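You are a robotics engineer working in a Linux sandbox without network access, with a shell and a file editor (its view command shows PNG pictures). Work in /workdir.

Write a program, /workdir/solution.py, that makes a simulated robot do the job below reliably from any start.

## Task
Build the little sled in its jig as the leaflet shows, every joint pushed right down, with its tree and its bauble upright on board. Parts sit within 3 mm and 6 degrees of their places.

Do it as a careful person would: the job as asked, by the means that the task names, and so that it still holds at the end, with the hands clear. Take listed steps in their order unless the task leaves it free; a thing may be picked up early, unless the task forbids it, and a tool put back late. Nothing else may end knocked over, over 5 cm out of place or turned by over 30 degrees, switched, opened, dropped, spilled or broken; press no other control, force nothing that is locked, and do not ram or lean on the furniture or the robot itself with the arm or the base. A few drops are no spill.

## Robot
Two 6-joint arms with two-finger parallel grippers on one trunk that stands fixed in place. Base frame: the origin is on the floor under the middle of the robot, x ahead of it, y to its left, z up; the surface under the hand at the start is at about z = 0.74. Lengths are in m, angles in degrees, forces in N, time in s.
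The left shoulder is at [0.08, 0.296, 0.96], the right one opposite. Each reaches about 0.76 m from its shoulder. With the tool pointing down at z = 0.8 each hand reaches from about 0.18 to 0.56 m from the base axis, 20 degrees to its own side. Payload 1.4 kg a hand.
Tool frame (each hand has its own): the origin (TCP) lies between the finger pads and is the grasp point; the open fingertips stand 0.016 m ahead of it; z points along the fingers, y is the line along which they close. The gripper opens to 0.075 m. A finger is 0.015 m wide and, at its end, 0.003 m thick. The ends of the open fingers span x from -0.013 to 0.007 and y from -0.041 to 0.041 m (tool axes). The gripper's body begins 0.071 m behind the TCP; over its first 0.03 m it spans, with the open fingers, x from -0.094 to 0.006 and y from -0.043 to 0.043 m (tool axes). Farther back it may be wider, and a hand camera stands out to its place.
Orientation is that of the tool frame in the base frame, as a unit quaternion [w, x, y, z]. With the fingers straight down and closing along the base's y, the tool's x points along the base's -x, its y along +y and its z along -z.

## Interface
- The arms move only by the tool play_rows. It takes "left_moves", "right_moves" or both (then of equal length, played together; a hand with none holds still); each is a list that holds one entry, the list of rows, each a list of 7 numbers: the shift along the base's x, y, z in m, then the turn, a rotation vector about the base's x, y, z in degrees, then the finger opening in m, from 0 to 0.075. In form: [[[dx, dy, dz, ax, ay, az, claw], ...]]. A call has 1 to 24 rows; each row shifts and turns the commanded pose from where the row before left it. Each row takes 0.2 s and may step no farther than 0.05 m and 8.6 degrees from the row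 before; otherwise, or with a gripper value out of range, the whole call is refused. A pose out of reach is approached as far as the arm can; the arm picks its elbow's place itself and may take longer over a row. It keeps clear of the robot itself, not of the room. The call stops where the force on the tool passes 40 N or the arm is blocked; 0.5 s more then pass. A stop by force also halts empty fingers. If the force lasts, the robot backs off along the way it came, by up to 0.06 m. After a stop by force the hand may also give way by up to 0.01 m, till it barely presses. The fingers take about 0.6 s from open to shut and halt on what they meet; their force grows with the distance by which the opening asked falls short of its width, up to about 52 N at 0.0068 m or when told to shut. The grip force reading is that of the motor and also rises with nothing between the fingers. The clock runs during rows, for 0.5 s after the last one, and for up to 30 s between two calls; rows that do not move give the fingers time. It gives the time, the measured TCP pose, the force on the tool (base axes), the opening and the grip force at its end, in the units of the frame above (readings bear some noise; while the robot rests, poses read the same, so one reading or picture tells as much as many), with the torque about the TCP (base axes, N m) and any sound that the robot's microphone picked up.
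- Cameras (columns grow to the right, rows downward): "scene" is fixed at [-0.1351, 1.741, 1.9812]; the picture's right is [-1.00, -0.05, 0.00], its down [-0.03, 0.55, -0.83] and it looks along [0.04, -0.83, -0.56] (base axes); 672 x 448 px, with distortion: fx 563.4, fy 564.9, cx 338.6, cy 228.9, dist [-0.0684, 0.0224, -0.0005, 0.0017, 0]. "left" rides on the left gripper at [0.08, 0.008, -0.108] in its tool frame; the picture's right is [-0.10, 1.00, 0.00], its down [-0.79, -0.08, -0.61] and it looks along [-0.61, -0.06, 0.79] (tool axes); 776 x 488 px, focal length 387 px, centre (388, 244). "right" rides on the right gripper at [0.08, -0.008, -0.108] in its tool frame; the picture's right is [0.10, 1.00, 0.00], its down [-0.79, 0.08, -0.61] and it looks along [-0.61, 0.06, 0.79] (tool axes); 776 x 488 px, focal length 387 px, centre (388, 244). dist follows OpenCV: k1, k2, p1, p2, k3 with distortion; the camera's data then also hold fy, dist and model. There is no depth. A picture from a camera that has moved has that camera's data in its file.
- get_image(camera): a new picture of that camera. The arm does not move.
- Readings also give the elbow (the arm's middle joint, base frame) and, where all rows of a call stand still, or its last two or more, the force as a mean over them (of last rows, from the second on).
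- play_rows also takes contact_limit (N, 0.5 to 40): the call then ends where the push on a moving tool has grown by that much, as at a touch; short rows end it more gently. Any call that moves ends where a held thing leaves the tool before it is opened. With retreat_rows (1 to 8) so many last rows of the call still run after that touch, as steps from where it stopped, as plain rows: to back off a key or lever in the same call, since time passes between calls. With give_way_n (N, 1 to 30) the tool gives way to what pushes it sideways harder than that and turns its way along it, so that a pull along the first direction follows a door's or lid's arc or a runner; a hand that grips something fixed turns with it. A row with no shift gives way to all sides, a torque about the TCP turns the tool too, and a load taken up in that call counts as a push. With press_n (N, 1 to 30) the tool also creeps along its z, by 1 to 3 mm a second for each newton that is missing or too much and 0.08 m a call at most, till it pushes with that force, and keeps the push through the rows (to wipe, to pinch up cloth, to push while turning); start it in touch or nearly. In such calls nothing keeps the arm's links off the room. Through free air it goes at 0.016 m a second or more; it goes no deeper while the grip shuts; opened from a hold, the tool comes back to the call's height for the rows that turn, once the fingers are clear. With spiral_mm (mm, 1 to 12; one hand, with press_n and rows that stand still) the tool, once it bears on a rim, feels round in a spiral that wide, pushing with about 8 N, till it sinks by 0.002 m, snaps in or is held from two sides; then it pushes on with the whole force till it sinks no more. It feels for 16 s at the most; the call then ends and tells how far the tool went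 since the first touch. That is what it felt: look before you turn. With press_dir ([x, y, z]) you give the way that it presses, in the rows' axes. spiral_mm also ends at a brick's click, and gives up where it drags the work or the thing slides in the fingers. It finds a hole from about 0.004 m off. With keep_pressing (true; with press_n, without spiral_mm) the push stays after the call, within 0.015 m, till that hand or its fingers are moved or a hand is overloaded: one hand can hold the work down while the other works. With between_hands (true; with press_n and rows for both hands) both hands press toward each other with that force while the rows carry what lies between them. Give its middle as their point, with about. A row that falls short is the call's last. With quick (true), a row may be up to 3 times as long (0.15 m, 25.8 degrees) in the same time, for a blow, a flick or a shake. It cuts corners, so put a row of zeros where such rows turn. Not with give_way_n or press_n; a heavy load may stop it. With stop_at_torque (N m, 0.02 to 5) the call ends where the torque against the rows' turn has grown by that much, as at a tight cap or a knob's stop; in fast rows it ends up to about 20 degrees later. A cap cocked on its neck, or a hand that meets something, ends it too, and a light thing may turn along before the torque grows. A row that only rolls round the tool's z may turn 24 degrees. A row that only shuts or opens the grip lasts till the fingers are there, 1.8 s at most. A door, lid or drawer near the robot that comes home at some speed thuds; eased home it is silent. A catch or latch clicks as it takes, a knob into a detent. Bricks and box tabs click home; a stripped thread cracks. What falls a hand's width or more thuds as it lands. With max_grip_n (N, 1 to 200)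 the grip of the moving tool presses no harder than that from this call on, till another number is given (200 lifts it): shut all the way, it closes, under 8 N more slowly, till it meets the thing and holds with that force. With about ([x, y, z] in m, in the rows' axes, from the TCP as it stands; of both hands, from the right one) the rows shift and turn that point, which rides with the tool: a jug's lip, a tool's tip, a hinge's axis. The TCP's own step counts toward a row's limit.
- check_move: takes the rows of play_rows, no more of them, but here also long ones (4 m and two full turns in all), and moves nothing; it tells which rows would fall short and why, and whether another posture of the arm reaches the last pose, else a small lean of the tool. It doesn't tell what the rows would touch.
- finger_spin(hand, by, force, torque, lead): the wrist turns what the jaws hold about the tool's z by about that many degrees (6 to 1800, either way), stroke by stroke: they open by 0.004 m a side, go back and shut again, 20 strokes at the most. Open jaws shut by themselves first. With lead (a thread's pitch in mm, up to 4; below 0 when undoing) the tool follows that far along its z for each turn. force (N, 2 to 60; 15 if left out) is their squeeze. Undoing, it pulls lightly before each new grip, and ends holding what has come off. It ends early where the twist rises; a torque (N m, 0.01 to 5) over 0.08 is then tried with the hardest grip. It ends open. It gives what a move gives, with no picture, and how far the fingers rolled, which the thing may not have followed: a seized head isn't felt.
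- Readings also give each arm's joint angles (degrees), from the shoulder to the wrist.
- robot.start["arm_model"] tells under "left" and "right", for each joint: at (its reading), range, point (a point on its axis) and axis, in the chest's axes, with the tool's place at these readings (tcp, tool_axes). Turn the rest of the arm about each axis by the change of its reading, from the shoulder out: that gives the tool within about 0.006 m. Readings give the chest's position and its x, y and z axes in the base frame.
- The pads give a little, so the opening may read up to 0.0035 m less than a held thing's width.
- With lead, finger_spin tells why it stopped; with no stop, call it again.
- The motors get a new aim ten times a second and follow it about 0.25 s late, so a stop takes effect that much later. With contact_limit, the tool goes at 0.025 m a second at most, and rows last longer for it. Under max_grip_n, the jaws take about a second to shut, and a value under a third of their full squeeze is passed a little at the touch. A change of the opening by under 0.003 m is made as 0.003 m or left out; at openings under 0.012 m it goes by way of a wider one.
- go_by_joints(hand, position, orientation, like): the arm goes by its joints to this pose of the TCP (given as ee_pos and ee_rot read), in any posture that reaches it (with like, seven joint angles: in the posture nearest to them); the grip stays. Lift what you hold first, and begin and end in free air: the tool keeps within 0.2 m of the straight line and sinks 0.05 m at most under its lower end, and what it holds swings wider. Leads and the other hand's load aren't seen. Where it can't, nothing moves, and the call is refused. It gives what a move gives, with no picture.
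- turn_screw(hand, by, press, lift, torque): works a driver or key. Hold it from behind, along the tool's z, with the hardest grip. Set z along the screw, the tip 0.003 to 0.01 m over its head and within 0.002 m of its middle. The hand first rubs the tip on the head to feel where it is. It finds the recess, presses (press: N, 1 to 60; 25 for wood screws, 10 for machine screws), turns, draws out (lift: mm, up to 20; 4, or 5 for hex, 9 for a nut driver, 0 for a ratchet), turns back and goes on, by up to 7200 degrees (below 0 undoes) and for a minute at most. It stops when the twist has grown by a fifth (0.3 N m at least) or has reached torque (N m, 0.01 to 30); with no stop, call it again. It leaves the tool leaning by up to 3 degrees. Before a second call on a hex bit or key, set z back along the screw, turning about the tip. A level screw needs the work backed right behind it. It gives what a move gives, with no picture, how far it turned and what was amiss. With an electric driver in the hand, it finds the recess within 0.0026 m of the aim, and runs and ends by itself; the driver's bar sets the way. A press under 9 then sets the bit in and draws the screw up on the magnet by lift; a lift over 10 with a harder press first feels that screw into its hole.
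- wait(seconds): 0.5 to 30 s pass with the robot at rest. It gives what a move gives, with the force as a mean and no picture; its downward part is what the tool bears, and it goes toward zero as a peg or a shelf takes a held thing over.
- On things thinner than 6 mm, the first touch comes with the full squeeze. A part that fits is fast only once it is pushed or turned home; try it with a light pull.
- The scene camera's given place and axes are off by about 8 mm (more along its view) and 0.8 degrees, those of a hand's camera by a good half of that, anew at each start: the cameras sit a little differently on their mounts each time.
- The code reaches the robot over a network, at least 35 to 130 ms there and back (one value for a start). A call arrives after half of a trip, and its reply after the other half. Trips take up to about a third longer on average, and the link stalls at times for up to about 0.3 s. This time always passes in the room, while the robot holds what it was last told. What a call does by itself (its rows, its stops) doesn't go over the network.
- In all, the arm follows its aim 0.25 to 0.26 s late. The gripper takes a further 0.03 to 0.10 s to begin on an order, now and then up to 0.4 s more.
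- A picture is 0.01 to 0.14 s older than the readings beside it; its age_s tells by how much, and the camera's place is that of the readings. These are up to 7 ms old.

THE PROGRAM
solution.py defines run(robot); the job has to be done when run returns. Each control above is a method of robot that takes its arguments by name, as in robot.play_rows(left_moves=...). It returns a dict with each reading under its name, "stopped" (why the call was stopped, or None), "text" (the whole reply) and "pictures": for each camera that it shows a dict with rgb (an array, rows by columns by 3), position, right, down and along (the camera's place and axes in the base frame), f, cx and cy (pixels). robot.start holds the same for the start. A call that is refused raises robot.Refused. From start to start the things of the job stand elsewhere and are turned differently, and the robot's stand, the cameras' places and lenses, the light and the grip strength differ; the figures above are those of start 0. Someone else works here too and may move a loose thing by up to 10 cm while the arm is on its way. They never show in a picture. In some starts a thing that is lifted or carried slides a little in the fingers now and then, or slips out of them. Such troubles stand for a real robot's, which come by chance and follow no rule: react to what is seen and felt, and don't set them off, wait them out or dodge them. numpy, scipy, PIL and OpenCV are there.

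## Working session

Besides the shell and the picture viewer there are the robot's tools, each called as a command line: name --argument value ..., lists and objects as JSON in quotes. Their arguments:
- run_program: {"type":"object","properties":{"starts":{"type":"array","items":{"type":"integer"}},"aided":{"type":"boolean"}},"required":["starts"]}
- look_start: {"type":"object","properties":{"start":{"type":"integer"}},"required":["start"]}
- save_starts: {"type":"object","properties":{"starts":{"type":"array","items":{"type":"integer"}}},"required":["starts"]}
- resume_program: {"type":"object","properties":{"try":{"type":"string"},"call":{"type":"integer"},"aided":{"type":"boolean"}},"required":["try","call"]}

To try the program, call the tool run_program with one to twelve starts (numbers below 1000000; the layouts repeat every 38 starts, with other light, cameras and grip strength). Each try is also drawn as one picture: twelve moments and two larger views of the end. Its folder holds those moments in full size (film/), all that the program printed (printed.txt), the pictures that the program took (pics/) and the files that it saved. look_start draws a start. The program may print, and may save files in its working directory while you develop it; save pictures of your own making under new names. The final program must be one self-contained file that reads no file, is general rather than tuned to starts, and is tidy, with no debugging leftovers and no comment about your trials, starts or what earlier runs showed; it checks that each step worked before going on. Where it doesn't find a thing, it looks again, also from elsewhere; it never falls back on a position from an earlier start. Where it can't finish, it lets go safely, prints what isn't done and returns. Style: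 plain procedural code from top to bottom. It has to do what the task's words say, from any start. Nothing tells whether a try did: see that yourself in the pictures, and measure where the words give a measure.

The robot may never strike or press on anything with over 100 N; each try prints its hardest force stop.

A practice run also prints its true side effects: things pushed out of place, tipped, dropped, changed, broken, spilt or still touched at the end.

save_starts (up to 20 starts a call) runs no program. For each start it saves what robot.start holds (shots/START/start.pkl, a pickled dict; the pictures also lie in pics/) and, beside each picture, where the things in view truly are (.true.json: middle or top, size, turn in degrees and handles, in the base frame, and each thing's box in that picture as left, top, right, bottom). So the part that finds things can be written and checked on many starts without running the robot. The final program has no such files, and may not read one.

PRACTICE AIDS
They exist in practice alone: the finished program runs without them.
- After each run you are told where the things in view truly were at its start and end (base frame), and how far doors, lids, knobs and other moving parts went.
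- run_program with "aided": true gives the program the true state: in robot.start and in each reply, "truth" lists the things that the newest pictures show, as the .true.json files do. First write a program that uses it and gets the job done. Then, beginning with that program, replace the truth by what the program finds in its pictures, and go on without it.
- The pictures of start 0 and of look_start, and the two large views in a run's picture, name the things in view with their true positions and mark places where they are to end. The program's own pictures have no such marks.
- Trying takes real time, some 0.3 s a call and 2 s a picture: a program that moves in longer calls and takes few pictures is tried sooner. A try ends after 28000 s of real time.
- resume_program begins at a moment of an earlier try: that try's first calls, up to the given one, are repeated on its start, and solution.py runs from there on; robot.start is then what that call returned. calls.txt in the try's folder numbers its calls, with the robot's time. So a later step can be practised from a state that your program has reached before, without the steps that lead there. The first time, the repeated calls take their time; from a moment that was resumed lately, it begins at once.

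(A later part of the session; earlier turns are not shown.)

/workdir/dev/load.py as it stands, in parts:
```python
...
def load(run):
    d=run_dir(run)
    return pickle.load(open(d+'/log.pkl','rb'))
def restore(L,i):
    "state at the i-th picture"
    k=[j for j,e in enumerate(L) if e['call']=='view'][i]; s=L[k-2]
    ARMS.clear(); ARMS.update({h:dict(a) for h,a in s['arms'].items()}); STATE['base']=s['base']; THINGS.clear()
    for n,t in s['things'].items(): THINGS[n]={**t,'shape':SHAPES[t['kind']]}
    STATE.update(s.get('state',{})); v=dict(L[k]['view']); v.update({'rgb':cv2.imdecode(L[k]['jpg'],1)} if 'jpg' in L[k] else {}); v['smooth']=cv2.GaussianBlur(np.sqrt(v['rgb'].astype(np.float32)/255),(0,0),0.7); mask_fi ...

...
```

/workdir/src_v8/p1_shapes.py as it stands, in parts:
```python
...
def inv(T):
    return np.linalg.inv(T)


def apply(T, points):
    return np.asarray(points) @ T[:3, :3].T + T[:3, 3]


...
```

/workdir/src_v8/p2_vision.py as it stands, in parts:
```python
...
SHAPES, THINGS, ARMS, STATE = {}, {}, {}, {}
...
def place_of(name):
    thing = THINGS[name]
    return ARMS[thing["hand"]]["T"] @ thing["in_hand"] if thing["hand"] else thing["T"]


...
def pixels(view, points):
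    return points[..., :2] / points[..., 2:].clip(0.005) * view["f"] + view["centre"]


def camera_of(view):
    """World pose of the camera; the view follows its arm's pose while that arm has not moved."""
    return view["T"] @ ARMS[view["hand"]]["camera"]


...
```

```bash
cd /workdir && cat src/p3*.py
```

```text
# ---------------------------------------------------------------- the arms
# Joints: turn, shoulder, elbow, wrist pitch, wrist side, roll. An arm's readings miss the true grip
# by a "bias" that a Kalman filter learns from the pictures: a shift of the shoulder, a twist of the
# tool, joint offsets, sag under gravity and a passing error in each joint.

SHOULDERS = {"left": np.array([0.06, 0.3, 0.96]), "right": np.array([0.06, -0.3, 0.96])}
LINKS = np.array([(0, 0, 0), (0.02, 0, 0), (0, 0, 0.264), (0.245, 0, 0.06), (0.074, 0, 0), (0, 0, 0)])
JOINT_AXES = np.eye(3)[[2, 1, 1, 1, 2, 0]]
JOINT_SIGNS = {"left": (-1, 1, 1, 1, 1, -1), "right": (1, 1, 1, 1, -1, 1)}
TOOL = pose((0.1663, 0, -0.044), turn(y=90))
LIMITS = np.array([(-140, 140), (-88, 118), (-62, 85), (-88, 88), (-88, 88), (-118, 118)])
STIFFNESS, FLEX, SLACK = np.array([80, 80, 80, 10, 10, 10]), 0.075, np.array([0.15, 0.35, 0.25, 0.2, 0.2, 0.25])
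SHIFT, TWIST, OFFSET, SAG, PASSING = slice(0, 3), slice(3, 9), slice(9, 15), slice(15, 21), slice(21, 27)
BIAS_SD = np.r_[[0.008] * 3, [0.005] * 3, [2.0] * 3, 1.5, [1.0] * 5, [0.3] * 6, [0.15] * 3, [0.3] * 3]


def joint_frames(hand, q):
    frames = [pose(SHOULDERS[hand])]
    for link, R in zip(LINKS, Rotation.from_rotvec(JOINT_AXES * q[:, None], degrees=True).as_matrix()):
        frames.append(frames[-1] @ pose(link, R))
    return np.array(frames[1:] + [frames[-1] @ TOOL])


def joints_for(hand, T):
    """Joint angles for tool poses in the base frame, and how many degrees the tightest joint has left."""
    W = T @ inv(TOOL)
    x, y, z = np.moveaxis(W[..., :3, 3] - SHOULDERS[hand], -1, 0)
    yaw = np.arctan2(y, x)
    c, s = np.cos(yaw)[..., None], np.sin(yaw)[..., None]
    ahead, aside = c * W[..., 0, :3] + s * W[..., 1, :3], c * W[..., 1, :3] - s * W[..., 0, :3]
    pitch = np.arctan2(-W[..., 2, 0], ahead[..., 0])
    out, up = np.hypot(x, y) - LINKS[1, 0] - LINKS[4, 0] * np.cos(pitch), z + LINKS[4, 0] * np.sin(pitch)
    upper, fore = norm(LINKS[2:4])
    bend = np.arccos(((out ** 2 + up ** 2 - upper ** 2 - fore ** 2) / (2 * upper * fore)).clip(-1, 1))
    shoulder = np.arctan2(out, up) - np.arctan2(fore * np.sin(bend), upper + fore * np.cos(bend))
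    elbow = bend - np.arctan2(LINKS[3, 0], LINKS[3, 2])
    q = np.degrees(np.stack([yaw, shoulder, elbow, pitch - shoulder - elbow, np.arcsin(aside[..., 0].clip(-1, 1)),
                             np.arctan2(-aside[..., 2], aside[..., 1])], -1))
    return q, np.minimum(q - LIMITS[:, 0], LIMITS[:, 1] - q).min(-1)


def joint_errors(hand, q, bias):
    frames = joint_frames(hand, q)
    masses = ((2, 1.0, frames[2, :3, 3]), (3, 0.8, frames[3, :3, 3]), (6, 0.8, apply(frames[5], (0.06, 0, 0))))
    load = [sum(mass * np.cross(p - frames[i, :3, 3], -9.8 * UP) @ frames[i, :3, :3] @ JOINT_AXES[i]
                for last, mass, p in masses if i < last) for i in range(6)]
    return bias[OFFSET] + bias[SAG] * load + bias[PASSING]


def true_pose(hand, q, bias):
    T = joint_frames(hand, q + joint_errors(hand, q, bias))[-1]
    return STATE["base"] @ shifted(T, bias[SHIFT]) @ twist(bias[TWIST])


def rough_joints(hand, T):
    """Joints and their margin for world poses of the grip, with the joint errors of the present posture."""
    arm = ARMS[hand]
    q, margin = joints_for(hand, pose(-arm["bias"][SHIFT]) @ inv(STATE["base"]) @ T @ inv(twist(arm["bias"][TWIST])))
    q = q - joint_errors(hand, arm["joints"], arm["bias"])
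    return q, np.minimum(margin, np.minimum(q - LIMITS[:, 0], LIMITS[:, 1] - q).min(-1))


def posture_for(hand, T):
    """What the joints read when the grip is at the world pose T."""
    arm, q = ARMS[hand], rough_joints(hand, T)[0]
    return q + joint_errors(hand, arm["joints"], arm["bias"]) - joint_errors(hand, q, arm["bias"])


def reading_for(hand, T):
    return joint_frames(hand, posture_for(hand, T))[-1]


def bias_rows(hand, q):
    bias = ARMS[hand]["bias"]
    back = inv(true_pose(hand, q, bias))
    return np.array([twist_of(back @ true_pose(hand, q, bias + step)) / step.max() for step in np.diag(BIAS_SD) / 20]).T


def learn(view):
    """Takes the fitted pose of a view's hand into its arm's bias."""
    hand, arm = view["hand"], ARMS[view["hand"]]
    J = bias_rows(hand, view["joints"])
    prior = J @ arm["covariance"] @ J.T
    gain = arm["covariance"] @ J.T @ inv(prior)
    for _ in range(2):
        arm["bias"] = arm["bias"] + gain @ twist_of(inv(true_pose(hand, view["joints"], arm["bias"])) @ view["T"])
    arm["covariance"] = arm["covariance"] - gain @ (prior - view["covariance"]) @ gain.T
    arm["T"] = true_pose(hand, arm["joints"], arm["bias"])


def forget(hand, q_before, q):
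    """The passing errors fade as the arm moves."""
    arm, kept = ARMS[hand], np.ones(len(BIAS_SD))
    kept[PASSING] = np.exp(-(norm(q - q_before) + 0.3) / 20)
    arm["bias"] = arm["bias"] * kept
    arm["covariance"] = arm["covariance"] * np.outer(kept, kept) + np.diag((1 - kept ** 2) * BIAS_SD ** 2)


def read_pose(hand, reply):
    q = (np.delete(reply[hand + "_joint angles"], 2) - (0, 0, 90, 0, 90, 0)) * JOINT_SIGNS[hand]
    return pose(reply[hand + "_ee_pos"], joint_frames(hand, q)[-1, :3, :3])


def take_readings(reply):
    """A loaded joint bends beyond its motor, by a share of what that motor lags behind its command."""
    for hand, arm in ARMS.items():
        read = read_pose(hand, reply)
        q = (1 + FLEX) * joints_for(hand, read)[0] - FLEX * joints_for(hand, arm["aim"])[0]
        forget(hand, arm.get("joints", q), q)
        arm.update(read=read, joints=q, T=true_pose(hand, q, arm["bias"]), width=reply[hand + "_width"],
                   squeeze=reply[hand + "_finger_force"],
                   force=STATE["base"][:3, :3] @ reply.get(hand + "_mean force", reply[hand + "_contact_force"]))


def set_up(robot):
    SHAPES.update(make_shapes())
    STATE.update(robot=robot, base=pose(-TABLE * UP))
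    for hand in HANDS:
        ARMS[hand] = {"bias": np.zeros(len(BIAS_SD)), "covariance": np.diag(BIAS_SD ** 2), "claw": OPEN,
                      "aim": read_pose(hand, robot.start), "holds": None, "adrift": False}
    take_readings(robot.start)
    for hand, arm in ARMS.items():
        picture = robot.start["pictures"][hand]
        axes = Rotation.from_matrix(np.array([picture[key] for key in ("right", "down", "along")]).T).as_matrix()
        arm["camera"] = inv(arm["read"]) @ pose(picture["position"], axes)


def expect(view):
    """Puts a view where its arm's readings and bias say that it was taken."""
    arm, J = ARMS[view["hand"]], bias_rows(view["hand"], view["joints"])
    view["T"] = true_pose(view["hand"], view["joints"], arm["bias"])
    view["prior"] = view["covariance"] = J @ arm["covariance"] @ J.T
    return view


def look(hand):
    return expect(make_view(hand, STATE["robot"].get_image(camera=hand)["pictures"][hand]))


# ---------------------------------------------------------------- moving

TABLE, OPEN = 0.74, 0.075


def play(hand, aims, claw=None, rest=0, stride=0.045, swing=8.0, **options):
    """Takes the commanded pose (base frame) through the aims. Returns why it fell short, if it did."""
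    arm, rows, last = ARMS[hand], [], ARMS[hand]["aim"]
    arm["claw"] = arm["claw"] if claw is None else float(np.clip(claw, 0, OPEN))
    for aim in aims:
        step, last = gap(last, aim), aim
        count = int(max(norm(step[:3]) / stride, norm(step[3:]) / swing)) + 1
        rows += [[*step / count, arm["claw"]]] * count
    rows = np.array(rows + [[0] * 6 + [arm["claw"]]] * rest)
    for some in np.split(rows, range(24, len(rows), 24)):
        reply = STATE["robot"].play_rows(**{hand + "_moves": [some.tolist()]}, **options)
        short = re.search(r"out of reach.*row (\d+):.*short by ([\d.]+) m", reply["text"])
        if short:
            some, arm["adrift"] = some[:int(short[1])], True
            some[-1] *= max(1 - float(short[2]) / max(norm(some[-1, :3]), 1e-6), 0)
        for row in some:
            arm["aim"] = pose(arm["aim"][:3, 3] + row[:3], turn(*row[3:6]) @ arm["aim"][:3, :3])
        if reply["stopped"]:
            arm["aim"], arm["adrift"] = read_pose(hand, reply), False
        take_readings(reply)
        if reply["stopped"] or short:
            return reply["stopped"] or "out of reach"
    return None


def glide(hand, T, **options):
    return play(hand, [reading_for(hand, T)], **options)


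def resync(hand):
    """In free air the command leads each joint by no more than its friction."""
    arm = ARMS[hand]
    q = joints_for(hand, arm["read"])[0]
    arm.update(aim=joint_frames(hand, q + (joints_for(hand, arm["aim"])[0] - q).clip(-SLACK, SLACK))[-1], adrift=False)


def swing_through(hand, postures):
    """Moves the joints evenly from posture to posture, pausing at each."""
    start, aims = joints_for(hand, ARMS[hand]["aim"])[0], []
    for end in postures:
        steps = np.linspace(start, end, int(abs(end - start).max() / 5) + 2)
        aims += [joint_frames(hand, q)[-1] for q in (*steps[1:], end)]
        start = end
    stopped = play(hand, aims)
    if not stopped:
        resync(hand)
    return stopped


def nudge(hand, T):
    """Moves the command by what the grip still lacks of T. The shoulder moves in jerks, so it is left
    alone where the other joints can make up for it."""
    arm = ARMS[hand]
    frames, miss = joint_frames(hand, arm["joints"]), posture_for(hand, T) - arm["joints"]
    axes = np.einsum("ijk,ik->ij", frames[:6, :3, :3], JOINT_AXES)
    J = (np.c_[np.radians(np.cross(axes, frames[6, :3, 3] - frames[:6, :3, 3])), axes] / spread(0.3, 0.5, 0.8)).T
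    step = np.linalg.lstsq(J * (1, 0, 1, 1, 1, 1), J @ miss, rcond=None)[0]
    step = miss if norm(J @ (step - miss)) > 1.2 else 0.85 * step
    return play(hand, [joint_frames(hand, joints_for(hand, arm["aim"])[0] + step)[-1]], rest=1, stride=0.015)


def miss_of(hand, T):
    """How far the grip is from T; its height and its turn count less."""
    return norm(gap(ARMS[hand]["T"], T) * (1, 1, 0.6, 0.5 * MM, 0.5 * MM, 0.5 * MM))


def settle(hand, T, within=0.8 * MM, tries=7):
    """Glides to T and works off what the joints' friction leaves, more easily content with each try."""
    for i in range(tries):
        if miss_of(hand, T) < within * (1 + 0.2 * i):
            break
        stopped = nudge(hand, T)
        if stopped:
            return stopped
    return None


def loaded_aim(hand, T, force, point):
    """The command under which the arm, held at T, bears on a point with a force (both in the world frame)."""
    bias, q = ARMS[hand]["bias"], posture_for(hand, T)
    frames = STATE["base"] @ pose(bias[SHIFT]) @ joint_frames(hand, q + joint_errors(hand, q, bias))[:6]
    torque = (np.cross(point - frames[:, :3, 3], force) * np.einsum("ijk,ik->ij", frames[:, :3, :3], JOINT_AXES)).sum(1)
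    return joint_frames(hand, q + np.degrees(torque / STIFFNESS) * (1 + FLEX))[-1]


def relax(hand):
    """Takes the load off an arm that bears on something."""
    arm = ARMS[hand]
    play(hand, [arm["read"]], stride=0.012, rest=3)
    for _ in range(4):
        if arm["adrift"] and norm(arm["force"]) > 6:
            eased = loaded_aim(hand, arm["T"], 0.7 * arm["force"], arm["T"][:3, 3])
            play(hand, [eased @ inv(arm["read"]) @ arm["aim"]], stride=0.012, rest=3)
```

```bash
cd /workdir && ls runs/049_start40 runs/049_start49; cat dev/load.py; python3 dev/n.py 49 49 1110 1275 150
```

```text
runs/049_start40:
backrest_end.jpg
backrest_in.jpg
backrest_over.jpg
bauble_over.jpg
bearer_1_end.jpg
bearer_1_in.jpg
bearer_1_over.jpg
bearer_2_end.jpg
bearer_2_in.jpg
bearer_2_over.jpg
calls.txt
film
film.png
log.pkl
narrow_slat_1_end.jpg
narrow_slat_1_in.jpg
narrow_slat_1_over.jpg
narrow_slat_2_end.jpg
narrow_slat_2_in.jpg
narrow_slat_2_over.jpg
notes.txt
pics
printed.txt
runner_1_end.jpg
runner_1_in.jpg
runner_1_over.jpg
runner_2_end.jpg
runner_2_in.jpg
runner_2_over.jpg
sled_10_0.jpg
sled_10_1.jpg
sled_10_2.jpg
solution.py
tow_bar_end.jpg
tow_bar_in.jpg
tow_bar_over.jpg
tree_end.jpg
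tree_in.jpg
tree_over.jpg
wide_slat_end.jpg
wide_slat_in.jpg
wide_slat_over.jpg

runs/049_start49:
backrest_end.jpg
backrest_in.jpg
backrest_over.jpg
bauble_end.jpg
bauble_in.jpg
bauble_over.jpg
bearer_1_end.jpg
bearer_1_in.jpg
bearer_1_over.jpg
bearer_2_end.jpg
bearer_2_in.jpg
bearer_2_over.jpg
calls.txt
film
film.png
log.pkl
narrow_slat_1_end.jpg
narrow_slat_1_in.jpg
narrow_slat_1_over.jpg
narrow_slat_2_end.jpg
narrow_slat_2_in.jpg
narrow_slat_2_over.jpg
notes.txt
pics
printed.txt
runner_1_end.jpg
runner_1_in.jpg
runner_1_over.jpg
runner_2_end.jpg
runner_2_in.jpg
runner_2_over.jpg
sled_10_0.jpg
sled_10_1.jpg
sled_10_2.jpg
sled_11_0.jpg
sled_11_1.jpg
sled_11_2.jpg
sled_8_0.jpg
sled_8_1.jpg
sled_8_2.jpg
solution.py
tow_bar_end.jpg
tow_bar_in.jpg
tow_bar_over.jpg
tree_end.jpg
tree_in.jpg
tree_over.jpg
wide_slat_end.jpg
wide_slat_in.jpg
wide_slat_over.jpg
import glob,pickle,sys,time
for f in sorted(glob.glob('/workdir/src/p*.py')): exec(compile(open(f).read(),f,'exec'))
exec(compile(open('/workdir/dev/aid.py').read(),'aid','exec'))
SHAPES.update(make_shapes())
def load(run):
    d=run_dir(run)
    return pickle.load(open(d+'/log.pkl','rb'))
def restore(L,i):
    "state at the i-th picture"
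    k=[j for j,e in enumerate(L) if e['call']=='view'][i]; s=L[k-2]
    ARMS.clear(); ARMS.update({h:dict(a) for h,a in s['arms'].items()}); STATE['base']=s['base']; THINGS.clear()
    for n,t in s['things'].items(): THINGS[n]={**t,'shape':SHAPES[t['kind']]}
    STATE.update(s.get('state',{})); v=dict(L[k]['view']); v.update({'rgb':cv2.imdecode(L[k]['jpg'],1)} if 'jpg' in L[k] else {}); v['smooth']=cv2.GaussianBlur(np.sqrt(v['rgb'].astype(np.float32)/255),(0,0),0.7); mask_fingers(v); return v

def restore_snap(L,n=None):
    "state at the last snapshot before call n"
    if n: L=L[:[i for i,e in enumerate(L) if e.get('n')==n+1][0]]
    s=[e for e in L if e['call']=='snap'][-1]
    ARMS.clear(); ARMS.update({h:dict(a) for h,a in s['arms'].items()}); STATE['base']=s['base']; THINGS.clear()
    for k,t in s['things'].items(): THINGS[k]={**t,'shape':SHAPES[t['kind']]}
    STATE.update(s.get('state',{}))
1114 sled r2(0.1 -0.0 -0.2 1.3 0.1 0.0|0.9) r1(-0.1 0.1 -0.2 1.9 0.1 -0.0|0.8) b2(-0.2 -0.9 0.4 -0.4 -0.2 0.1|0.8) b1(-0.2 -0.9 0.4 -0.4 0.2 0.1|0.8) 
1114 FAULT [] ['backrest']
1114 bauble plan ('left', True, '1.1', '45') [19.5 0.0 92.0 0.0 -5.0 0.0]
1118 pick bauble 0.62 [-3.0 -1.3 -0.6 -4.4 9.1 0.1] [1.2 4.9 46.9 4.7 -9.2 0.2]
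1121 pick bauble 0.46 [-3.4 -1.5 -0.6 -8.9 10.0 -0.2] [-1.3 -1.3 16.7 4.8 -0.3 -0.3]
1127 pick bauble 0.74 [-3.1 -2.4 -0.7 -4.1 5.2 -0.1] [1.3 2.8 -2.3 -4.8 4.3 0.1]
1131 width 0.0439 7.2 [0.0 1.0 1.1 0.1 0.2 0.2]
1138 held bauble 0.75 [1.0 -0.7 0.1 -6.6 -1.2 0.6]
1142 over bauble 0.68 miss [0.7 0.5 0.3 -1.3 -3.6 -0.1]
1145 over bauble 0.69 miss [0.1 0.5 0.3 -1.3 4.9 -0.0]
1149 down [-0.1 -0.6 3.8 -0.1 -0.5 -0.1]
1151 feel [0.0 0.0 1.5] [-0.1 -0.0 4.0] [0.8 -4.8 -0.0] [0.0 -1.9 -0.4] [0.1 -1.1 -0.1] [-0.3 -0.6 1.3] 0.67
1153 drive [0.0 0.0 0.0] 1 [-0.1 -0.6 4.2] [-3.0 -3.3 0.4] [0.1 -2.1 -0.3] [0.1 -1.2 -0.1] [-0.3 -0.7 1.4] 0.61
1156 drive [0.1 0.1 -2.0] 1 [1.3 1.2 1.2] [4.0 1.5 0.2] [0.1 -2.2 -0.1] [0.1 -1.2 -0.1] [-0.5 -0.8 1.4] 0.72
1159 drive [-0.2 -0.3 -2.0] 1 [0.8 -0.9 -0.0] [1.7 -1.0 -0.2] [-0.0 -2.2 -0.0] [0.1 -1.4 -0.2] [-0.4 -1.2 1.0] 0.68
1162 drive [-0.0 0.2 -1.5] 1 [1.0 -0.4 0.1] [-0.1 -0.7 -0.2] [-0.0 -2.1 -0.0] [0.0 -1.5 -0.1] [-0.4 -1.2 1.0] 0.64
1174 sled r2(0.1 0.0 -0.1 2.0 -0.0 0.0|0.9) r1(-0.1 0.0 -0.2 2.3 -0.0 -0.0|0.8) b2(-0.2 -1.3 -0.0 -0.0 -0.1 0.0|0.9) b1(-0.1 -1.3 0.0 0.0 0.1 -0.0|0.8
1174 FAULT [] ['backrest']
1174 backrest again ('left', '1.1')
1178 pick backrest 0.78 [0.3 0.6 -0.2 0.2 -0.5 0.1] [-0.4 1.7 46.0 -0.1 0.1 0.6]
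1180 pick backrest 0.79 [-0.3 0.6 -0.3 0.3 -0.0 -0.1] [-0.2 0.6 21.8 -0.2 -0.5 0.2]
1184 pick backrest 0.81 [0.4 0.2 -0.3 0.4 -0.3 -0.1] [0.2 -0.6 0.7 -0.0 0.2 -0.2]
1185 width 0.0072 50.9 [0.5 -0.7 0.4 -0.1 0.1 -0.1]
1188 drive [0.0 0.0 0.0] 1 [0.0 -2.0 1.9] [2.4 -0.7 -0.2] [0.1 -1.6 0.2] [-0.4 -0.7 1.1] [-1.3 -2.6 -0.4] 0.89
1191 drive [0.1 0.5 -2.0] 1 [0.1 -1.0 0.6] [1.1 0.0 -0.1] [0.1 -1.6 0.2] [-0.1 0.2 1.6] [-1.4 -1.7 -0.1] 0.89
1194 drive [0.2 0.7 -5.6] 1 [0.2 -0.1 -0.0] [0.9 0.2 0.1] [0.1 -1.6 0.2] [0.1 0.9 1.5] [-1.2 -0.8 -0.2] 0.89
1197 straighten 0 [0.3 0.3 -0.2] [0.9 -0.1 0.1] [0.1 -1.6 0.2] [0.3 1.1 1.4] [-1.1 -0.3 -0.1] 0.88
1209 sled r2(0.1 0.0 -0.1 1.3 -0.0 0.0|0.9) r1(0.1 0.1 -0.2 1.8 0.0 -0.0|0.9) b2(0.1 -0.8 0.4 -0.4 -0.2 0.0|0.9) b1(0.1 -0.7 0.4 -0.3 0.1 0.1|0.8) n2(
1209 FAULT [] ['backrest']
1209 backrest again ('left', '1.1')
1213 pick backrest 0.79 [0.2 0.3 -0.1 0.2 -0.2 0.1] [1.7 0.8 46.2 -0.2 -0.1 0.2]
1216 pick backrest 0.77 [0.1 1.3 -0.1 0.2 -0.1 0.1] [-0.5 -0.6 19.3 0.1 0.3 -0.1]
1220 pick backrest 0.79 [-0.4 1.0 -0.2 0.3 0.2 -0.0] [0.5 -0.3 1.1 -0.3 -0.8 0.3]
1221 width 0.0072 51.4 [0.1 -0.3 1.1 -0.3 -0.8 0.2]
1224 drive [0.0 0.0 0.0] 1 [0.1 -1.3 1.3] [2.0 -0.7 -0.1] [0.1 -1.1 -0.2] [-0.2 -0.1 1.4] [-1.0 -1.7 0.0] 0.89
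1227 drive [0.1 0.3 -2.0] 1 [0.3 -0.1 -0.0] [0.8 0.1 -0.0] [0.1 -1.1 -0.2] [0.1 1.0 1.6] [-1.3 -1.0 -0.4] 0.90
1230 drive [0.1 0.1 -5.6] 1 [0.3 0.3 -0.2] [0.9 0.2 0.1] [0.1 -1.1 -0.2] [0.6 1.4 0.1] [-1.3 -0.7 -0.5] 0.89
1233 straighten 0 [0.3 0.5 -0.2] [0.9 0.2 0.1] [0.1 -1.1 -0.2] [0.7 1.7 -0.6] [-1.3 -0.5 -0.5] 0.89
1245 sled r2(0.1 0.0 -0.2 1.1 0.0 -0.0|0.9) r1(0.0 0.1 -0.1 1.6 0.1 -0.1|0.9) b2(0.1 -0.7 0.4 -0.4 -0.1 0.0|0.9) b1(0.1 -0.6 0.5 -0.3 0.2 0.1|0.8) n2(
1245 FAULT [] ['bauble', 'backrest']
1247 FIN ['bauble does not sit right', 'backrest does not sit right'] 2970
```

View /workdir/runs/049_start49/sled_11_0.jpg

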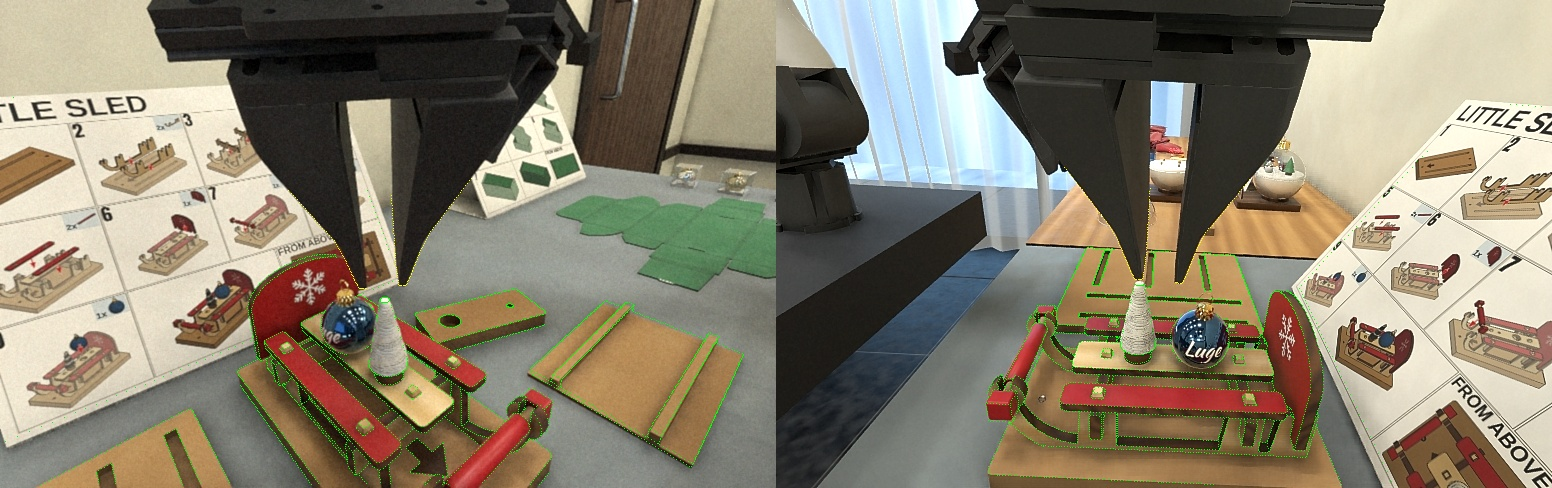

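View /workdir/runs/049_start49/bauble_over.jpg

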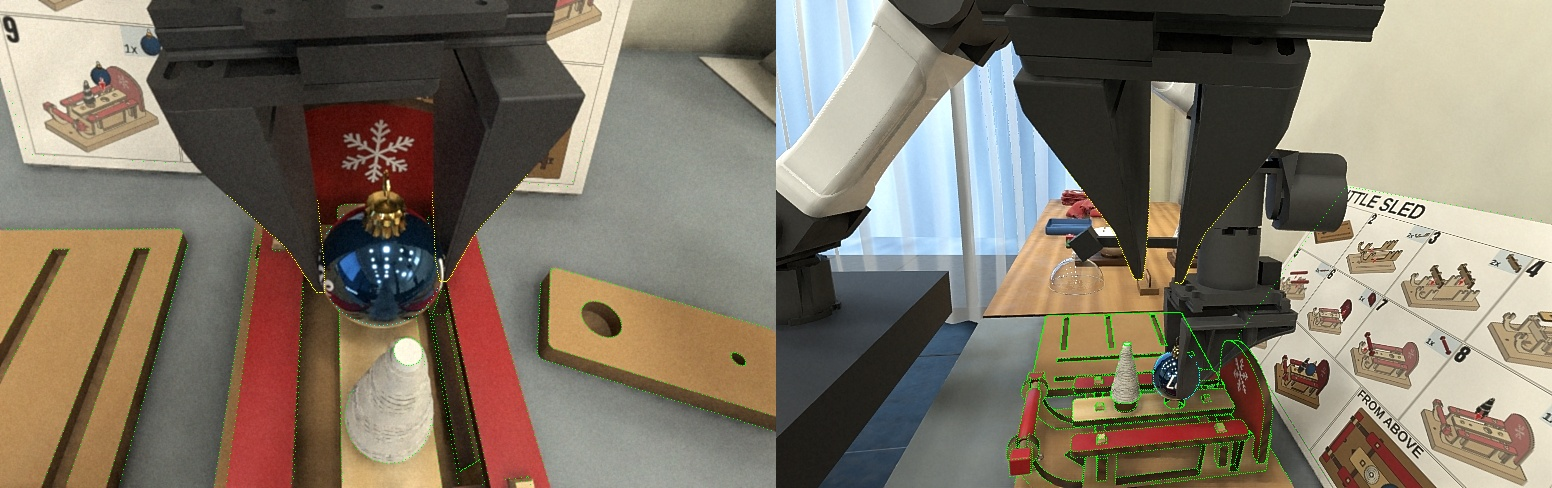

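```bash
cd /workdir && cat src/p2*.py; ls runs/049_start49/pics | tail -3; grep -n sled runs/049_start49/notes.txt | tail -8 | cut -c1-700
```

```text
# ---------------------------------------------------------------- what the program knows
# THINGS: name -> kind, world pose "T", its uncertainty "sd", and for a held thing "hand" and its
# pose "in_hand". ARMS: hand -> arm model, calibration, last readings and the grip's world pose "T".

SHAPES, THINGS, ARMS, STATE = {}, {}, {}, {}
HANDS = ("left", "right")


def other_than(hand):
    return HANDS[1 - HANDS.index(hand)]


def add_thing(name, kind, T, sd):
    THINGS[name] = {"kind": kind, "shape": SHAPES[kind], "T": T, "sd": sd, "hand": None}


def place_of(name):
    thing = THINGS[name]
    return ARMS[thing["hand"]]["T"] @ thing["in_hand"] if thing["hand"] else thing["T"]


# ---------------------------------------------------------------- the gripper, in its own frame
# The origin lies between the pads, 16 mm behind the middle of the fingertips; the axes are the tool's.

FINGER_Z = np.array([16, 10.5, 2, -6, -14, -20.6, -27, -37.8, -47, -62])
FINGER_THICKNESS = np.array([2.8, 4.1, 5.55, 6.95, 8.85, 11.65, 14.2, 18.75, 22.85, 26])


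def finger_back(z):
    return -5 - (16 - z) * 0.933


def finger_shape(width):
    """The fingers' edges that the hand's own camera sees against the background."""
    rows = []
    for s in (-1, 1):
        y, inward = s * width / MM / 2, np.array([0, -s, 0])
        rows += edge_rows((5, y, 16), (-5, y, 16), inward, UP, RIDGE, BLACK, BLACK, 1)
        rows += edge_rows((-5, y, 16), (finger_back(-4), y, -4), inward, (-0.73, 0, 0.68), RIDGE, BLACK, BLACK, 1)
        outer = np.c_[np.full(8, 5), y + s * FINGER_THICKNESS[:8], FINGER_Z[:8]]
        for a, b in zip(outer, outer[1:]):
            rows += edge_rows(a, b, (1, 0, 0), -inward, RIDGE, BLACK, BLACK, 1)
        rows += edge_rows((5, y, 16), outer[0], (1, 0, 0), UP, RIDGE, BLACK, BLACK, 0.5)
    return make_shape(rows)


def gripper_balls(width):
    """Centres and radii of balls that cover the fingers, the gripper's body and its camera."""
    balls = []
    for z in (14.5, 11, 7, 2, -3, -9, -16, -24, -33, -43, -54):
        r = np.interp(-z, -FINGER_Z, FINGER_THICKNESS) / 2
        back = finger_back(z) + 0.4 * r - 2
        for x in np.linspace(7 - r, back, int((7 - r - back) / max(r * 1.3, 3.5)) + 2):
            balls += [(x, s * (width / MM / 2 + r), z, r) for s in (-1, 1)]
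    reach = max(33, width / MM / 2 + 20)
    balls += [(x, y, z, 12) for x in np.linspace(-84, -4, 6) for y in np.linspace(-reach, reach, 7) for z in (-76, -92)]
    balls += [(-44, 0, z, 36) for z in (-115, -140, -165, -190)]
    balls += [(x, 0, -118, 9) for x in range(0, 80, 12)] + [(86, y, -117, 17) for y in (-16, 0, 16)]
    return np.array(balls) * MM


# ---------------------------------------------------------------- pictures

def pixels(view, points):
    return points[..., :2] / points[..., 2:].clip(0.005) * view["f"] + view["centre"]


def camera_of(view):
    """World pose of the camera; the view follows its arm's pose while that arm has not moved."""
    return view["T"] @ ARMS[view["hand"]]["camera"]


def mask_fingers(view, margin=4):
    to_camera, mask = inv(ARMS[view["hand"]]["camera"]), np.zeros(view["rgb"].shape[:2], np.uint8)
    for s in (-1, 1):
        y = s * view["width"] / MM / 2
        for i in range(len(FINGER_Z) - 1):
            corners = [(x, y + s * t, FINGER_Z[k]) for k in (i, i + 1)
                       for x, t in ((5, 0), (5, FINGER_THICKNESS[k]), (finger_back(FINGER_Z[k]), min(FINGER_Z[k], 0) / 15))]
            uv = pixels(view, apply(to_camera, np.array(corners) * MM))
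            cv2.fillConvexPoly(mask, cv2.convexHull(uv.round().astype(np.int32)), 1)
    base = pixels(view, apply(to_camera, np.array([(5, -70, -52), (5, 70, -52), (5, 70, -90), (5, -70, -90)]) * MM))
    cv2.fillConvexPoly(mask, base.round().astype(np.int32), 1)
    view["free"] = cv2.dilate(mask, np.ones((2 * margin + 1, 2 * margin + 1), np.uint8)) == 0


def make_view(hand, picture):
    arm = ARMS[hand]
    view = {"hand": hand, "rgb": picture["rgb"], "f": picture["f"], "T": arm["T"], "width": arm["width"],
            "centre": np.array([picture["cx"], picture["cy"]]) - 0.5, "joints": arm["joints"],
            "other": ARMS[other_than(hand)]["T"],
            "smooth": cv2.GaussianBlur(np.sqrt(picture["rgb"].astype(np.float32) / 255), (0, 0), 0.7)}
    mask_fingers(view)
    return view


def ball_outline(radius, centre, count=90):
    """The rim of a ball (or of a stack of them) as a camera sees it: points, directions and outward normals."""
    centre, a = centre[..., None, :], np.linspace(0, 2 * np.pi, count, endpoint=False)[:, None]
    sight, ratio = unit(centre), (radius / norm(centre)[..., None]).clip(0, 0.9)
    u = unit(np.cross(sight, (0, 1, 0)))
    out = np.cos(a) * u + np.sin(a) * np.cross(sight, u)
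    return centre - sight * radius * ratio + out * radius * np.sqrt(1 - ratio ** 2), np.cross(sight, out), out


def visible_edges(view, shape, T, blockers=(), masked=True):
    """The edge points in view of a shape at T (camera frame): points, picture normals, brighter side."""
    P, R = apply(T, shape["point"]), T[:3, :3]
    a, b, along = shape["a"] @ R.T, shape["b"] @ R.T, shape["along"] @ R.T
    sees_a, sees_b = (a * P).sum(1) < 0, (b * P).sum(1) < 0
    keep = np.choose(shape["kind"], [sees_a | sees_b, sees_a & sees_b, sees_a ^ sees_b])
    both, tone = sees_a & sees_b, TONE[shape["finish"]]
    rise = np.where(both, tone[:, 1] - tone[:, 0], 0.47 - np.where(sees_a, tone[:, 0], tone[:, 1]))
    toward = np.where(both[:, None], b - a, a + b) * (np.sign(rise) * (abs(rise) > 0.15))[:, None]
    P, along, toward = P[keep], along[keep], toward[keep]
    if "ball" in shape:
        P, along, toward = ball_outline(shape["ball"], T[:3, 3])
    k = np.flatnonzero(P[:, 2] > 0.03)
    uv, size = pixels(view, P[k]), np.array(view["free"].shape[::-1])
    k = k[((uv > 3) & (uv < size - 4)).all(1)]
    if masked:
        uv = pixels(view, P[k]).round().astype(int)
        k = k[view["free"][uv[:, 1], uv[:, 0]]]
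    for other, T_other in [(shape, T), *blockers]:
        k = k[~hidden_by(other, T_other, P[k])] if len(k) else k
    k = k[norm(np.cross(unit(P[k]), along[k])) > 0.25]
    P, uv = P[k], pixels(view, P[k])
    normal = unit(pixels(view, P + along[k] * MM) - uv)[:, ::-1] * (-1, 1)
    return P, normal, np.sign(((pixels(view, P + toward[k] * MM) - uv) * normal).sum(1))


def edge_peaks(view, uv, normal, brighter, reach, keep=5):
    """Offsets (px) and strengths (0 to 1) of the strongest edges along each normal."""
    s, profile = np.arange(-reach - 1, reach + 1.1, 0.5), 0
    for aside in (-1.5, 0, 1.5):
        q = (uv[:, None] + aside * normal[:, None, ::-1] * (1, -1) + s[:, None] * normal[:, None]).astype(np.float32)
        profile = profile + cv2.remap(view["smooth"], q[..., 0], q[..., 1], cv2.INTER_LINEAR,
                                      borderMode=cv2.BORDER_REPLICATE) / 3
    step = profile[:, 2:] - profile[:, :-2]
    slope = norm(step)
    before, here, after = slope[:, :-2], slope[:, 1:-1], slope[:, 2:]
    strength = ((here >= after) & (here > before)) * np.clip((here - 0.008) / 0.03, 0, 1)
    strength *= np.where(step[:, 1:-1, 0] * brighter[:, None] < 0, 0.15, 1)
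    offset = s[2:-2] + 0.25 * ((before - after) / np.minimum(before - 2 * here + after, -1e-9)).clip(-1, 1)
    best = np.argsort(-strength * (1 + here), 1)[:, :keep]
    return np.take_along_axis(offset, best, 1), np.take_along_axis(strength, best, 1)


def pixel_rows(view, P, normal, frame):
    """How far each edge point moves along its normal per twist (m, degrees) of a frame (camera axes)."""
    g = np.c_[normal, -(normal * P[:, :2]).sum(1) / P[:, 2]] * (view["f"] / P[:, 2:])
    return np.c_[g @ frame[:3, :3], np.radians(np.cross(P - frame[:3, 3], g) @ frame[:3, :3])]


def solve_edges(rows, offset, strength, prior, so_far, widths):
    """The twists that draw the edge points onto the peaks: step, inlier weights, information."""
    step = np.zeros(len(prior))
    for width in widths:
        pull = strength * np.exp(-0.5 * ((offset - (rows @ step)[:, None]) / width) ** 2)
        total = pull.sum(1)
        target, weight = (pull * offset).sum(1) / (total + 1e-12), total / (total + 0.15)
        weighted = rows.T * (weight / (8 * width ** 2))
        information = weighted @ rows
        step = np.linalg.solve(information + prior, weighted @ target - prior @ so_far)
    return step, np.minimum(total * 1.5, 1), information


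WIDE = ((26, (12, 10, 8, 8)), (16, (7, 6, 5, 4)), (10, (4, 3, 2.5, 2)), (5, (1.5, 1.2, 1, 1)), (3, (1, 0.8, 0.8)))
NEAR, FINE = WIDE[2:], WIDE[3:]


def fit_camera_mount(hand, views):
    """Places the camera on its gripper from the outline of the fingers."""
    arm, so_far, prior = ARMS[hand], np.zeros(6), np.diag(spread(4, 0.4) ** -2)
    for reach, widths in WIDE[:1] + WIDE:
        rows, peaks, T = [], [], inv(arm["camera"])
        for view in views:
            P, normal, brighter = visible_edges(view, finger_shape(view["width"]), T, masked=False)
            rows.append(-pixel_rows(view, P, normal, np.eye(4)))
            peaks.append(edge_peaks(view, pixels(view, P), normal, brighter, reach))
        step, inlier, _ = solve_edges(np.vstack(rows), *np.concatenate(peaks, 1), prior, so_far, widths)
        arm["camera"], so_far = arm["camera"] @ twist(step), so_far + step
    for view in views:
        mask_fingers(view)
    return inlier.mean()


def edges_in_sight(view, name, places, grips):
    """The edge points of a thing that neither other things nor the other gripper hide."""
    to_camera, other = inv(camera_of(view)), other_than(view["hand"])
    scene = {n: (THINGS[n]["shape"], to_camera @ T) for n, T in places.items()}
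    P, normal, brighter = visible_edges(view, *scene[name], [scene[n] for n in scene if n != name])
    k = ~behind_gripper(other, to_camera @ grips.get(other, view["other"]), P)
    return P[k], normal[k], brighter[k]


def fit(views, names, stages=NEAR):
    """Moves the views and the named things, within their uncertainties, till the edges match the
    pictures. Returns for each thing the share of its edge points that match, and their number."""
    column = [slice(6 * i, 6 * i + 6) for i in range(len(views) + len(names))]
    of_thing, of_hand = dict(zip(names, column[len(views):])), {v["hand"]: c for v, c in zip(views, column)}
    prior = block_diag(*[inv(view["prior"]) for view in views], *[np.diag(THINGS[name]["sd"] ** -2) for name in names])
    so_far, result = np.zeros(len(prior)), {name: (0.0, 0) for name in names}
    for reach, widths in stages:
        rows, peaks, owners = [], [], []
        grips = {view["hand"]: view["T"] for view in views if view["joints"] is ARMS[view["hand"]]["joints"]}
        places = {name: grips.get(t["hand"], ARMS[t["hand"]]["T"]) @ t["in_hand"] if t["hand"] else t["T"]
                  for name, t in THINGS.items()}
        for (view, of_view), name in product(zip(views, column), names):
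            P, normal, brighter = edges_in_sight(view, name, places, grips if view["hand"] in grips else {})
            if len(P) < 5:
                continue
            holder, to_camera, J = THINGS[name]["hand"], inv(camera_of(view)), np.zeros((len(P), len(prior)))
            frame = places[name] @ inv(THINGS[name]["in_hand"]) if holder else pose(places[name][:3, 3])
            J[:, of_thing[name]] = pixel_rows(view, P, normal, to_camera @ frame)
            if holder in of_hand:
                J[:, of_hand[holder]] = J[:, of_thing[name]]
            J[:, of_view] -= pixel_rows(view, P, normal, to_camera @ view["T"])
            rows.append(J)
            peaks.append(edge_peaks(view, pixels(view, P), normal, brighter, reach))
            owners += [name] * len(P)
        if not rows:
            return result
        step, inlier, information = solve_edges(np.vstack(rows), *np.concatenate(peaks, 1), prior, so_far, widths)
        so_far += step
        for view, of_view in zip(views, column):
            view["T"] = view["T"] @ twist(step[of_view])
        for name in names:
            thing, move = THINGS[name], twist(step[of_thing[name]])
            if thing["hand"]:
                thing["in_hand"] = move @ thing["in_hand"]
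            else:
                thing["T"] = pose(thing["T"][:3, 3]) @ move @ pose(R=thing["T"][:3, :3])
    covariance = inv(information + prior)
    for view, of_view in zip(views, column):
        view["covariance"] = covariance[of_view, of_view]
    for name in names:
        mine = inlier[np.array(owners) == name]
        result[name] = (mine.mean() if len(mine) else 0.0, len(mine))
    return result


def behind_gripper(hand, T, points):
    """Which points (camera frame) the gripper at T hides."""
    balls = gripper_balls(ARMS[hand]["width"])
    centres, distance = apply(T, balls[:, :3]), norm(points)[:, None]
    along = np.clip(unit(points) @ centres.T, 0, distance)
    miss = (centres ** 2).sum(1) - 2 * along * (unit(points) @ centres.T) + along ** 2
    return (miss < (balls[:, 3] + 1.2 * MM) ** 2).any(1)

997_right.png
999_left.json
999_left.png
270:876 sled r2(0.1 0.0 -0.1 1.1 -0.0 0.0|0.9) r1(0.2 0.1 -0.0 1.9 -0.1 0.0|0.8) b2(0.1 -0.8 0.3 -0.4 -0.1 0.2|0.8) b1(-0.1 -0.8 0.8 -0.6 0.3 0.1|0.8) n2(-0.1 -0.3 1.4 -0.8 0.1 0.1|0.9) n1(-0.1 -0.5 0.1 -0.5 0.1 -0.1|0.9) wt(0.0 -0.4 0.7 -1.1 0.1 0.2|0.9) bt(0.6 -0.7 0.5 0.6 0.4 -0.1|0.8) tr(0.2 -0.9 -0.4 0.1 -0.1 0.2|0.9)
305:992 sled r2(-0.1 -0.1 -0.0 1.5 0.0 -0.1|0.8) r1(0.0 0.0 -0.1 2.2 0.1 0.0|0.9) b2(0.1 -1.1 0.4 -0.8 -0.2 -0.1|0.8) b1(-0.0 -1.1 0.5 -0.6 0.2 0.1|0.8) n2(-0.1 -0.7 1.3 -0.3 0.1 -0.0|0.9) n1(0.1 -0.9 0.0 -0.9 0.2 -0.1|0.9) wt(-0.0 -0.8 0.7 -0.9 0.1 -0.3|0.9) bt(0.0 -1.1 1.1 2.0 0.1 -0.2|0.8) tr(0.1 -1.4 -0.3 -0.3 0.1 0.2|0.8) te(0.2 -0.5 1.8 -0.7 0.8 -0.0|0.8)
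307:1000 sled r2(0.1 -0.1 -0.4 1.0 0.1 -0.0|0.9) r1(-0.1 0.1 -0.2 1.7 0.1 -0.0|0.9) b2(-0.1 -0.9 0.4 -0.7 -0.1 0.0|0.8) b1(-0.0 -0.8 0.5 -0.7 0.2 0.1|0.8) n2(-0.1 -0.5 1.2 -0.7 0.1 -0.0|0.9) n1(0.0 -0.7 -0.1 -0.7 0.2 -0.1|0.9) wt(0.1 -0.6 0.4 -0.9 0.0 -0.3|1.0) bt(0.1 -1.3 0.8 1.4 0.1 -0.1|0.9) tr(0.3 -1.0 -0.7 0.3 -0.0 0.6|0.9) te(0.1 -0.3 1.6 -0.7 1.1 -0.0|0.8)
318:1036 sled r2(-0.2 -0.0 -0.3 1.0 0.1 0.0|0.9) r1(-0.3 0.1 -0.2 1.5 0.0 -0.1|0.8) b2(-0.3 -0.8 0.5 -0.7 -0.0 0.0|0.8) b1(-0.2 -0.8 0.6 -0.7 0.2 0.1|0.8) n2(-0.2 -0.4 1.3 -0.6 0.1 0.0|0.9) n1(-0.2 -0.6 0.1 -0.7 0.2 -0.1|0.9) wt(-0.1 -0.5 0.5 -0.9 0.0 -0.3|1.0) tr(-0.1 -0.7 -0.6 0.2 -0.0 0.6|0.9) te(-0.1 -0.1 1.6 -0.6 1.1 -0.0|0.9) bt(-0.5 -1.3 0.8 1.3 -0.6 -0.1|0.9)
343:1114 sled r2(0.1 -0.0 -0.2 1.3 0.1 0.0|0.9) r1(-0.1 0.1 -0.2 1.9 0.1 -0.0|0.8) b2(-0.2 -0.9 0.4 -0.4 -0.2 0.1|0.8) b1(-0.2 -0.9 0.4 -0.4 0.2 0.1|0.8) n2(-0.1 -0.7 0.9 -0.5 0.1 0.0|0.9) n1(-0.0 -0.8 0.1 -0.6 0.1 -0.1|0.9) wt(-0.1 -0.5 0.4 -0.8 -0.0 0.1|1.0) tr(0.2 -1.1 -0.3 0.5 0.0 0.8|0.9) bt(0.0 -1.4 1.2 1.5 -0.7 -0.1|0.9) te(-0.5 -0.1 1.4 -0.7 -0.1 -0.1|0.9)
359:1174 sled r2(0.1 0.0 -0.1 2.0 -0.0 0.0|0.9) r1(-0.1 0.0 -0.2 2.3 -0.0 -0.0|0.8) b2(-0.2 -1.3 -0.0 -0.0 -0.1 0.0|0.9) b1(-0.1 -1.3 0.0 0.0 0.1 -0.0|0.8) n2(-0.1 -1.4 0.2 -0.1 -0.1 -0.0|0.9) n1(-0.1 -1.4 0.1 -0.5 0.1 -0.1|0.9) wt(-0.1 -1.1 -0.0 -0.2 -0.0 0.1|1.0) tr(0.1 -1.6 0.2 0.9 -0.1 0.7|0.8) bt(-0.1 -2.0 1.6 1.6 -0.5 -0.1|0.9) te(-0.4 -0.8 1.0 -0.3 -0.1 0.0|0.9) be(1.1 -1.7 0.9 0.7 -1.1 -0.0|0.6)
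370:1209 sled r2(0.1 0.0 -0.1 1.3 -0.0 0.0|0.9) r1(0.1 0.1 -0.2 1.8 0.0 -0.0|0.9) b2(0.1 -0.8 0.4 -0.4 -0.2 0.0|0.9) b1(0.1 -0.7 0.4 -0.3 0.1 0.1|0.8) n2(0.1 -0.7 0.9 -0.3 -0.0 -0.0|0.9) n1(0.1 -0.7 0.1 -0.7 0.1 -0.1|0.9) wt(0.1 -0.4 0.4 -0.5 0.0 0.1|1.0) tr(0.1 -1.1 -0.2 0.6 -0.1 0.8|0.9) te(-0.2 0.1 1.4 -0.4 -0.1 0.0|0.9) be(-0.1 -0.3 -0.0 0.6 1.3 0.0|0.4) bt(-0.1 -1.3 1.1 1.4 -0.2 -0.1|0.9)
381:1245 sled r2(0.1 0.0 -0.2 1.1 0.0 -0.0|0.9) r1(0.0 0.1 -0.1 1.6 0.1 -0.1|0.9) b2(0.1 -0.7 0.4 -0.4 -0.1 0.0|0.9) b1(0.1 -0.6 0.5 -0.3 0.2 0.1|0.8) n2(0.1 -0.6 1.0 -0.4 -0.1 -0.0|0.9) n1(0.1 -0.6 0.1 -0.7 0.1 -0.1|0.9) wt(0.1 -0.4 0.5 -0.5 0.0 0.1|0.9) tr(0.2 -0.8 -0.3 0.5 -0.1 0.8|0.9) te(-0.1 0.1 1.4 -0.5 -0.1 0.0|0.8) be(-0.6 -0.3 0.2 -5.0 3.7 -0.1|0.4) bt(-0.1 -1.1 0.9 1.5 0.1 -0.1|0.9)
```

```bash
cd /workdir && cat > dev/t60.py <<'E'
exec(open('/workdir/dev/load.py').read())
import json
# bauble at the start in all layouts
rows=[]
for s in range(38):
    fs=glob.glob(f'/workdir/shots/{s}/pics/*scene*.true.json')+glob.glob(f'/workdir/shots/{s}/*scene*.true.json')
    if not fs: continue
    t=json.load(open(fs[0])); t=t['things'] if isinstance(t,dict) else t
    o=[]
    for n in ('small bauble','mini yarn tree'):
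        for x in t:
            if x['name']==n: o.append('%s %s tilt %s'%(n[-4:],np.round(x['centre'],3),x.get('tilt')))
    print(s,*o)
E
python3 dev/t60.py
```

```text
0 uble [ 0.634 -0.077  0.772] tilt 0 tree [ 0.567 -0.213  0.75 ] tilt 101
1 uble [ 0.587 -0.064  0.772] tilt 0 tree [ 0.476 -0.264  0.75 ] tilt 101
2 uble [ 0.55  -0.118  0.772] tilt 0 tree [ 0.48  -0.195  0.777] tilt 0
3 uble [ 0.635 -0.161  0.772] tilt 0 tree [ 0.583 -0.274  0.777] tilt 0
4 uble [ 0.66  -0.141  0.772] tilt 0 tree [ 0.601 -0.261  0.75 ] tilt 101
5 uble [ 0.617 -0.108  0.772] tilt 0 tree [ 0.418 -0.264  0.777] tilt 0
6 uble [ 0.495 -0.079  0.784] tilt 0 tree [ 0.581 -0.115  0.777] tilt 0
7 uble [ 0.641 -0.084  0.772] tilt 0 tree [ 0.739 -0.14   0.777] tilt 0
8 uble [0.577 0.079 0.772] tilt 0 tree [ 0.44  -0.232  0.777] tilt 0
9 uble [ 0.574 -0.261  0.758] tilt 121 tree [ 0.433 -0.272  0.777] tilt 0
10 uble [ 0.624 -0.009  0.772] tilt 0 tree [ 0.614 -0.102  0.777] tilt 0
11 uble [0.511 0.065 0.772] tilt 0 tree [ 0.512 -0.115  0.777] tilt 0
12 uble [ 0.648 -0.066  0.772] tilt 0 tree [ 0.656 -0.212  0.777] tilt 0
13 uble [ 0.602 -0.009  0.758] tilt 121 tree [ 0.492 -0.185  0.777] tilt 0
14 uble [0.623 0.002 0.786] tilt 7 tree [ 0.517 -0.267  0.777] tilt 0
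15 uble [ 0.612 -0.097  0.772] tilt 0 tree [ 0.411 -0.273  0.777] tilt 0
16 uble [ 0.589 -0.096  0.772] tilt 0 tree [ 0.525 -0.174  0.777] tilt 0
17 uble [ 0.588 -0.091  0.772] tilt 0 tree [ 0.487 -0.274  0.777] tilt 0
18 uble [ 0.616 -0.22   0.772] tilt 0 tree [ 0.394 -0.271  0.777] tilt 0
19 uble [0.473 0.084 0.772] tilt 0 tree [ 0.573 -0.041  0.75 ] tilt 101
20 uble [ 0.623 -0.037  0.772] tilt 0 tree [ 0.647 -0.137  0.777] tilt 0
21 uble [0.594 0.032 0.772] tilt 0 tree [ 0.563 -0.143  0.777] tilt 0
22 uble [ 0.601 -0.127  0.772] tilt 0 tree [ 0.673 -0.065  0.777] tilt 0
23 uble [0.466 0.03  0.784] tilt 0 tree [ 0.347 -0.174  0.777] tilt 0
24 uble [ 0.611 -0.02   0.772] tilt 0 tree [ 0.655 -0.197  0.777] tilt 0
25 uble [0.602 0.007 0.761] tilt 97 tree [ 0.543 -0.101  0.75 ] tilt 101
26 uble [0.596 0.094 0.757] tilt 123 tree [ 0.552 -0.118  0.777] tilt 0
27 uble [ 0.564 -0.104  0.772] tilt 0 tree [ 0.524 -0.166  0.777] tilt 0
28 uble [ 0.519 -0.075  0.772] tilt 0 tree [ 0.61  -0.103  0.777] tilt 0
29 uble [ 0.544 -0.043  0.772] tilt 0 tree [ 0.541 -0.113  0.777] tilt 0
30 uble [ 0.632 -0.162  0.758] tilt 119 tree [ 0.513 -0.23   0.777] tilt 0
31 uble [ 0.446 -0.457  0.772] tilt 0 tree [ 0.397 -0.52   0.777] tilt 0
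32 uble [ 0.574 -0.021  0.772] tilt 0 tree [ 0.628 -0.207  0.777] tilt 0
33 uble [0.573 0.007 0.772] tilt 0 tree [ 0.592 -0.094  0.777] tilt 0
34 uble [ 0.619 -0.034  0.757] tilt 122 tree [ 0.524 -0.112  0.783] tilt 0
35 uble [ 0.586 -0.131  0.772] tilt 0 tree [ 0.512 -0.226  0.777] tilt 0
36 uble [0.479 0.012 0.772] tilt 0 tree [ 0.557 -0.102  0.777] tilt 0
37 uble [0.471 0.046 0.77 ] tilt 34 tree [ 0.519 -0.149  0.777] tilt 0
```

```bash
cd /workdir && cat > dev/t61.py <<'E'
exec(open('/workdir/dev/load.py').read())
tiles=[]
for start,a,b in ((40,1055,1095),(49,1114,1175),(41,1170,1230),(69,912,960)):
    L=load((49,start)); views=[j for j,e in enumerate(L) if e['call']=='view']; row=[]
    for i,j in enumerate(views):
        n=L[j-1].get('n',0)
        if a<=n<=b and len(row)<9:
            v=restore(L,i)
            if 'bauble' not in THINGS: continue
            P=apply(inv(camera_of(v)),place_of('bauble')[:3,3]); uv=pixels(v,P); r=0.045*v['f']/P[2]
            M=np.array([[-85/r,0,85+uv[0]*85/r],[0,-85/r,85+uv[1]*85/r]])
            im=cv2.warpAffine(v['rgb'][...,::-1],M,(170,170),flags=cv2.INTER_CUBIC); cv2.putText(im,'%d %s'%(n,v['hand'][0]),(2,12),0,0.4,(0,255,255)); row.append(im)
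    row+= [np.zeros((170,170,3),'u1')]*(9-len(row)); tiles.append(np.hstack(row))
cv2.imwrite('/workdir/pics/caps.png',np.vstack(tiles))
E
python3 dev/t61.py
```

```text
(no output)
```

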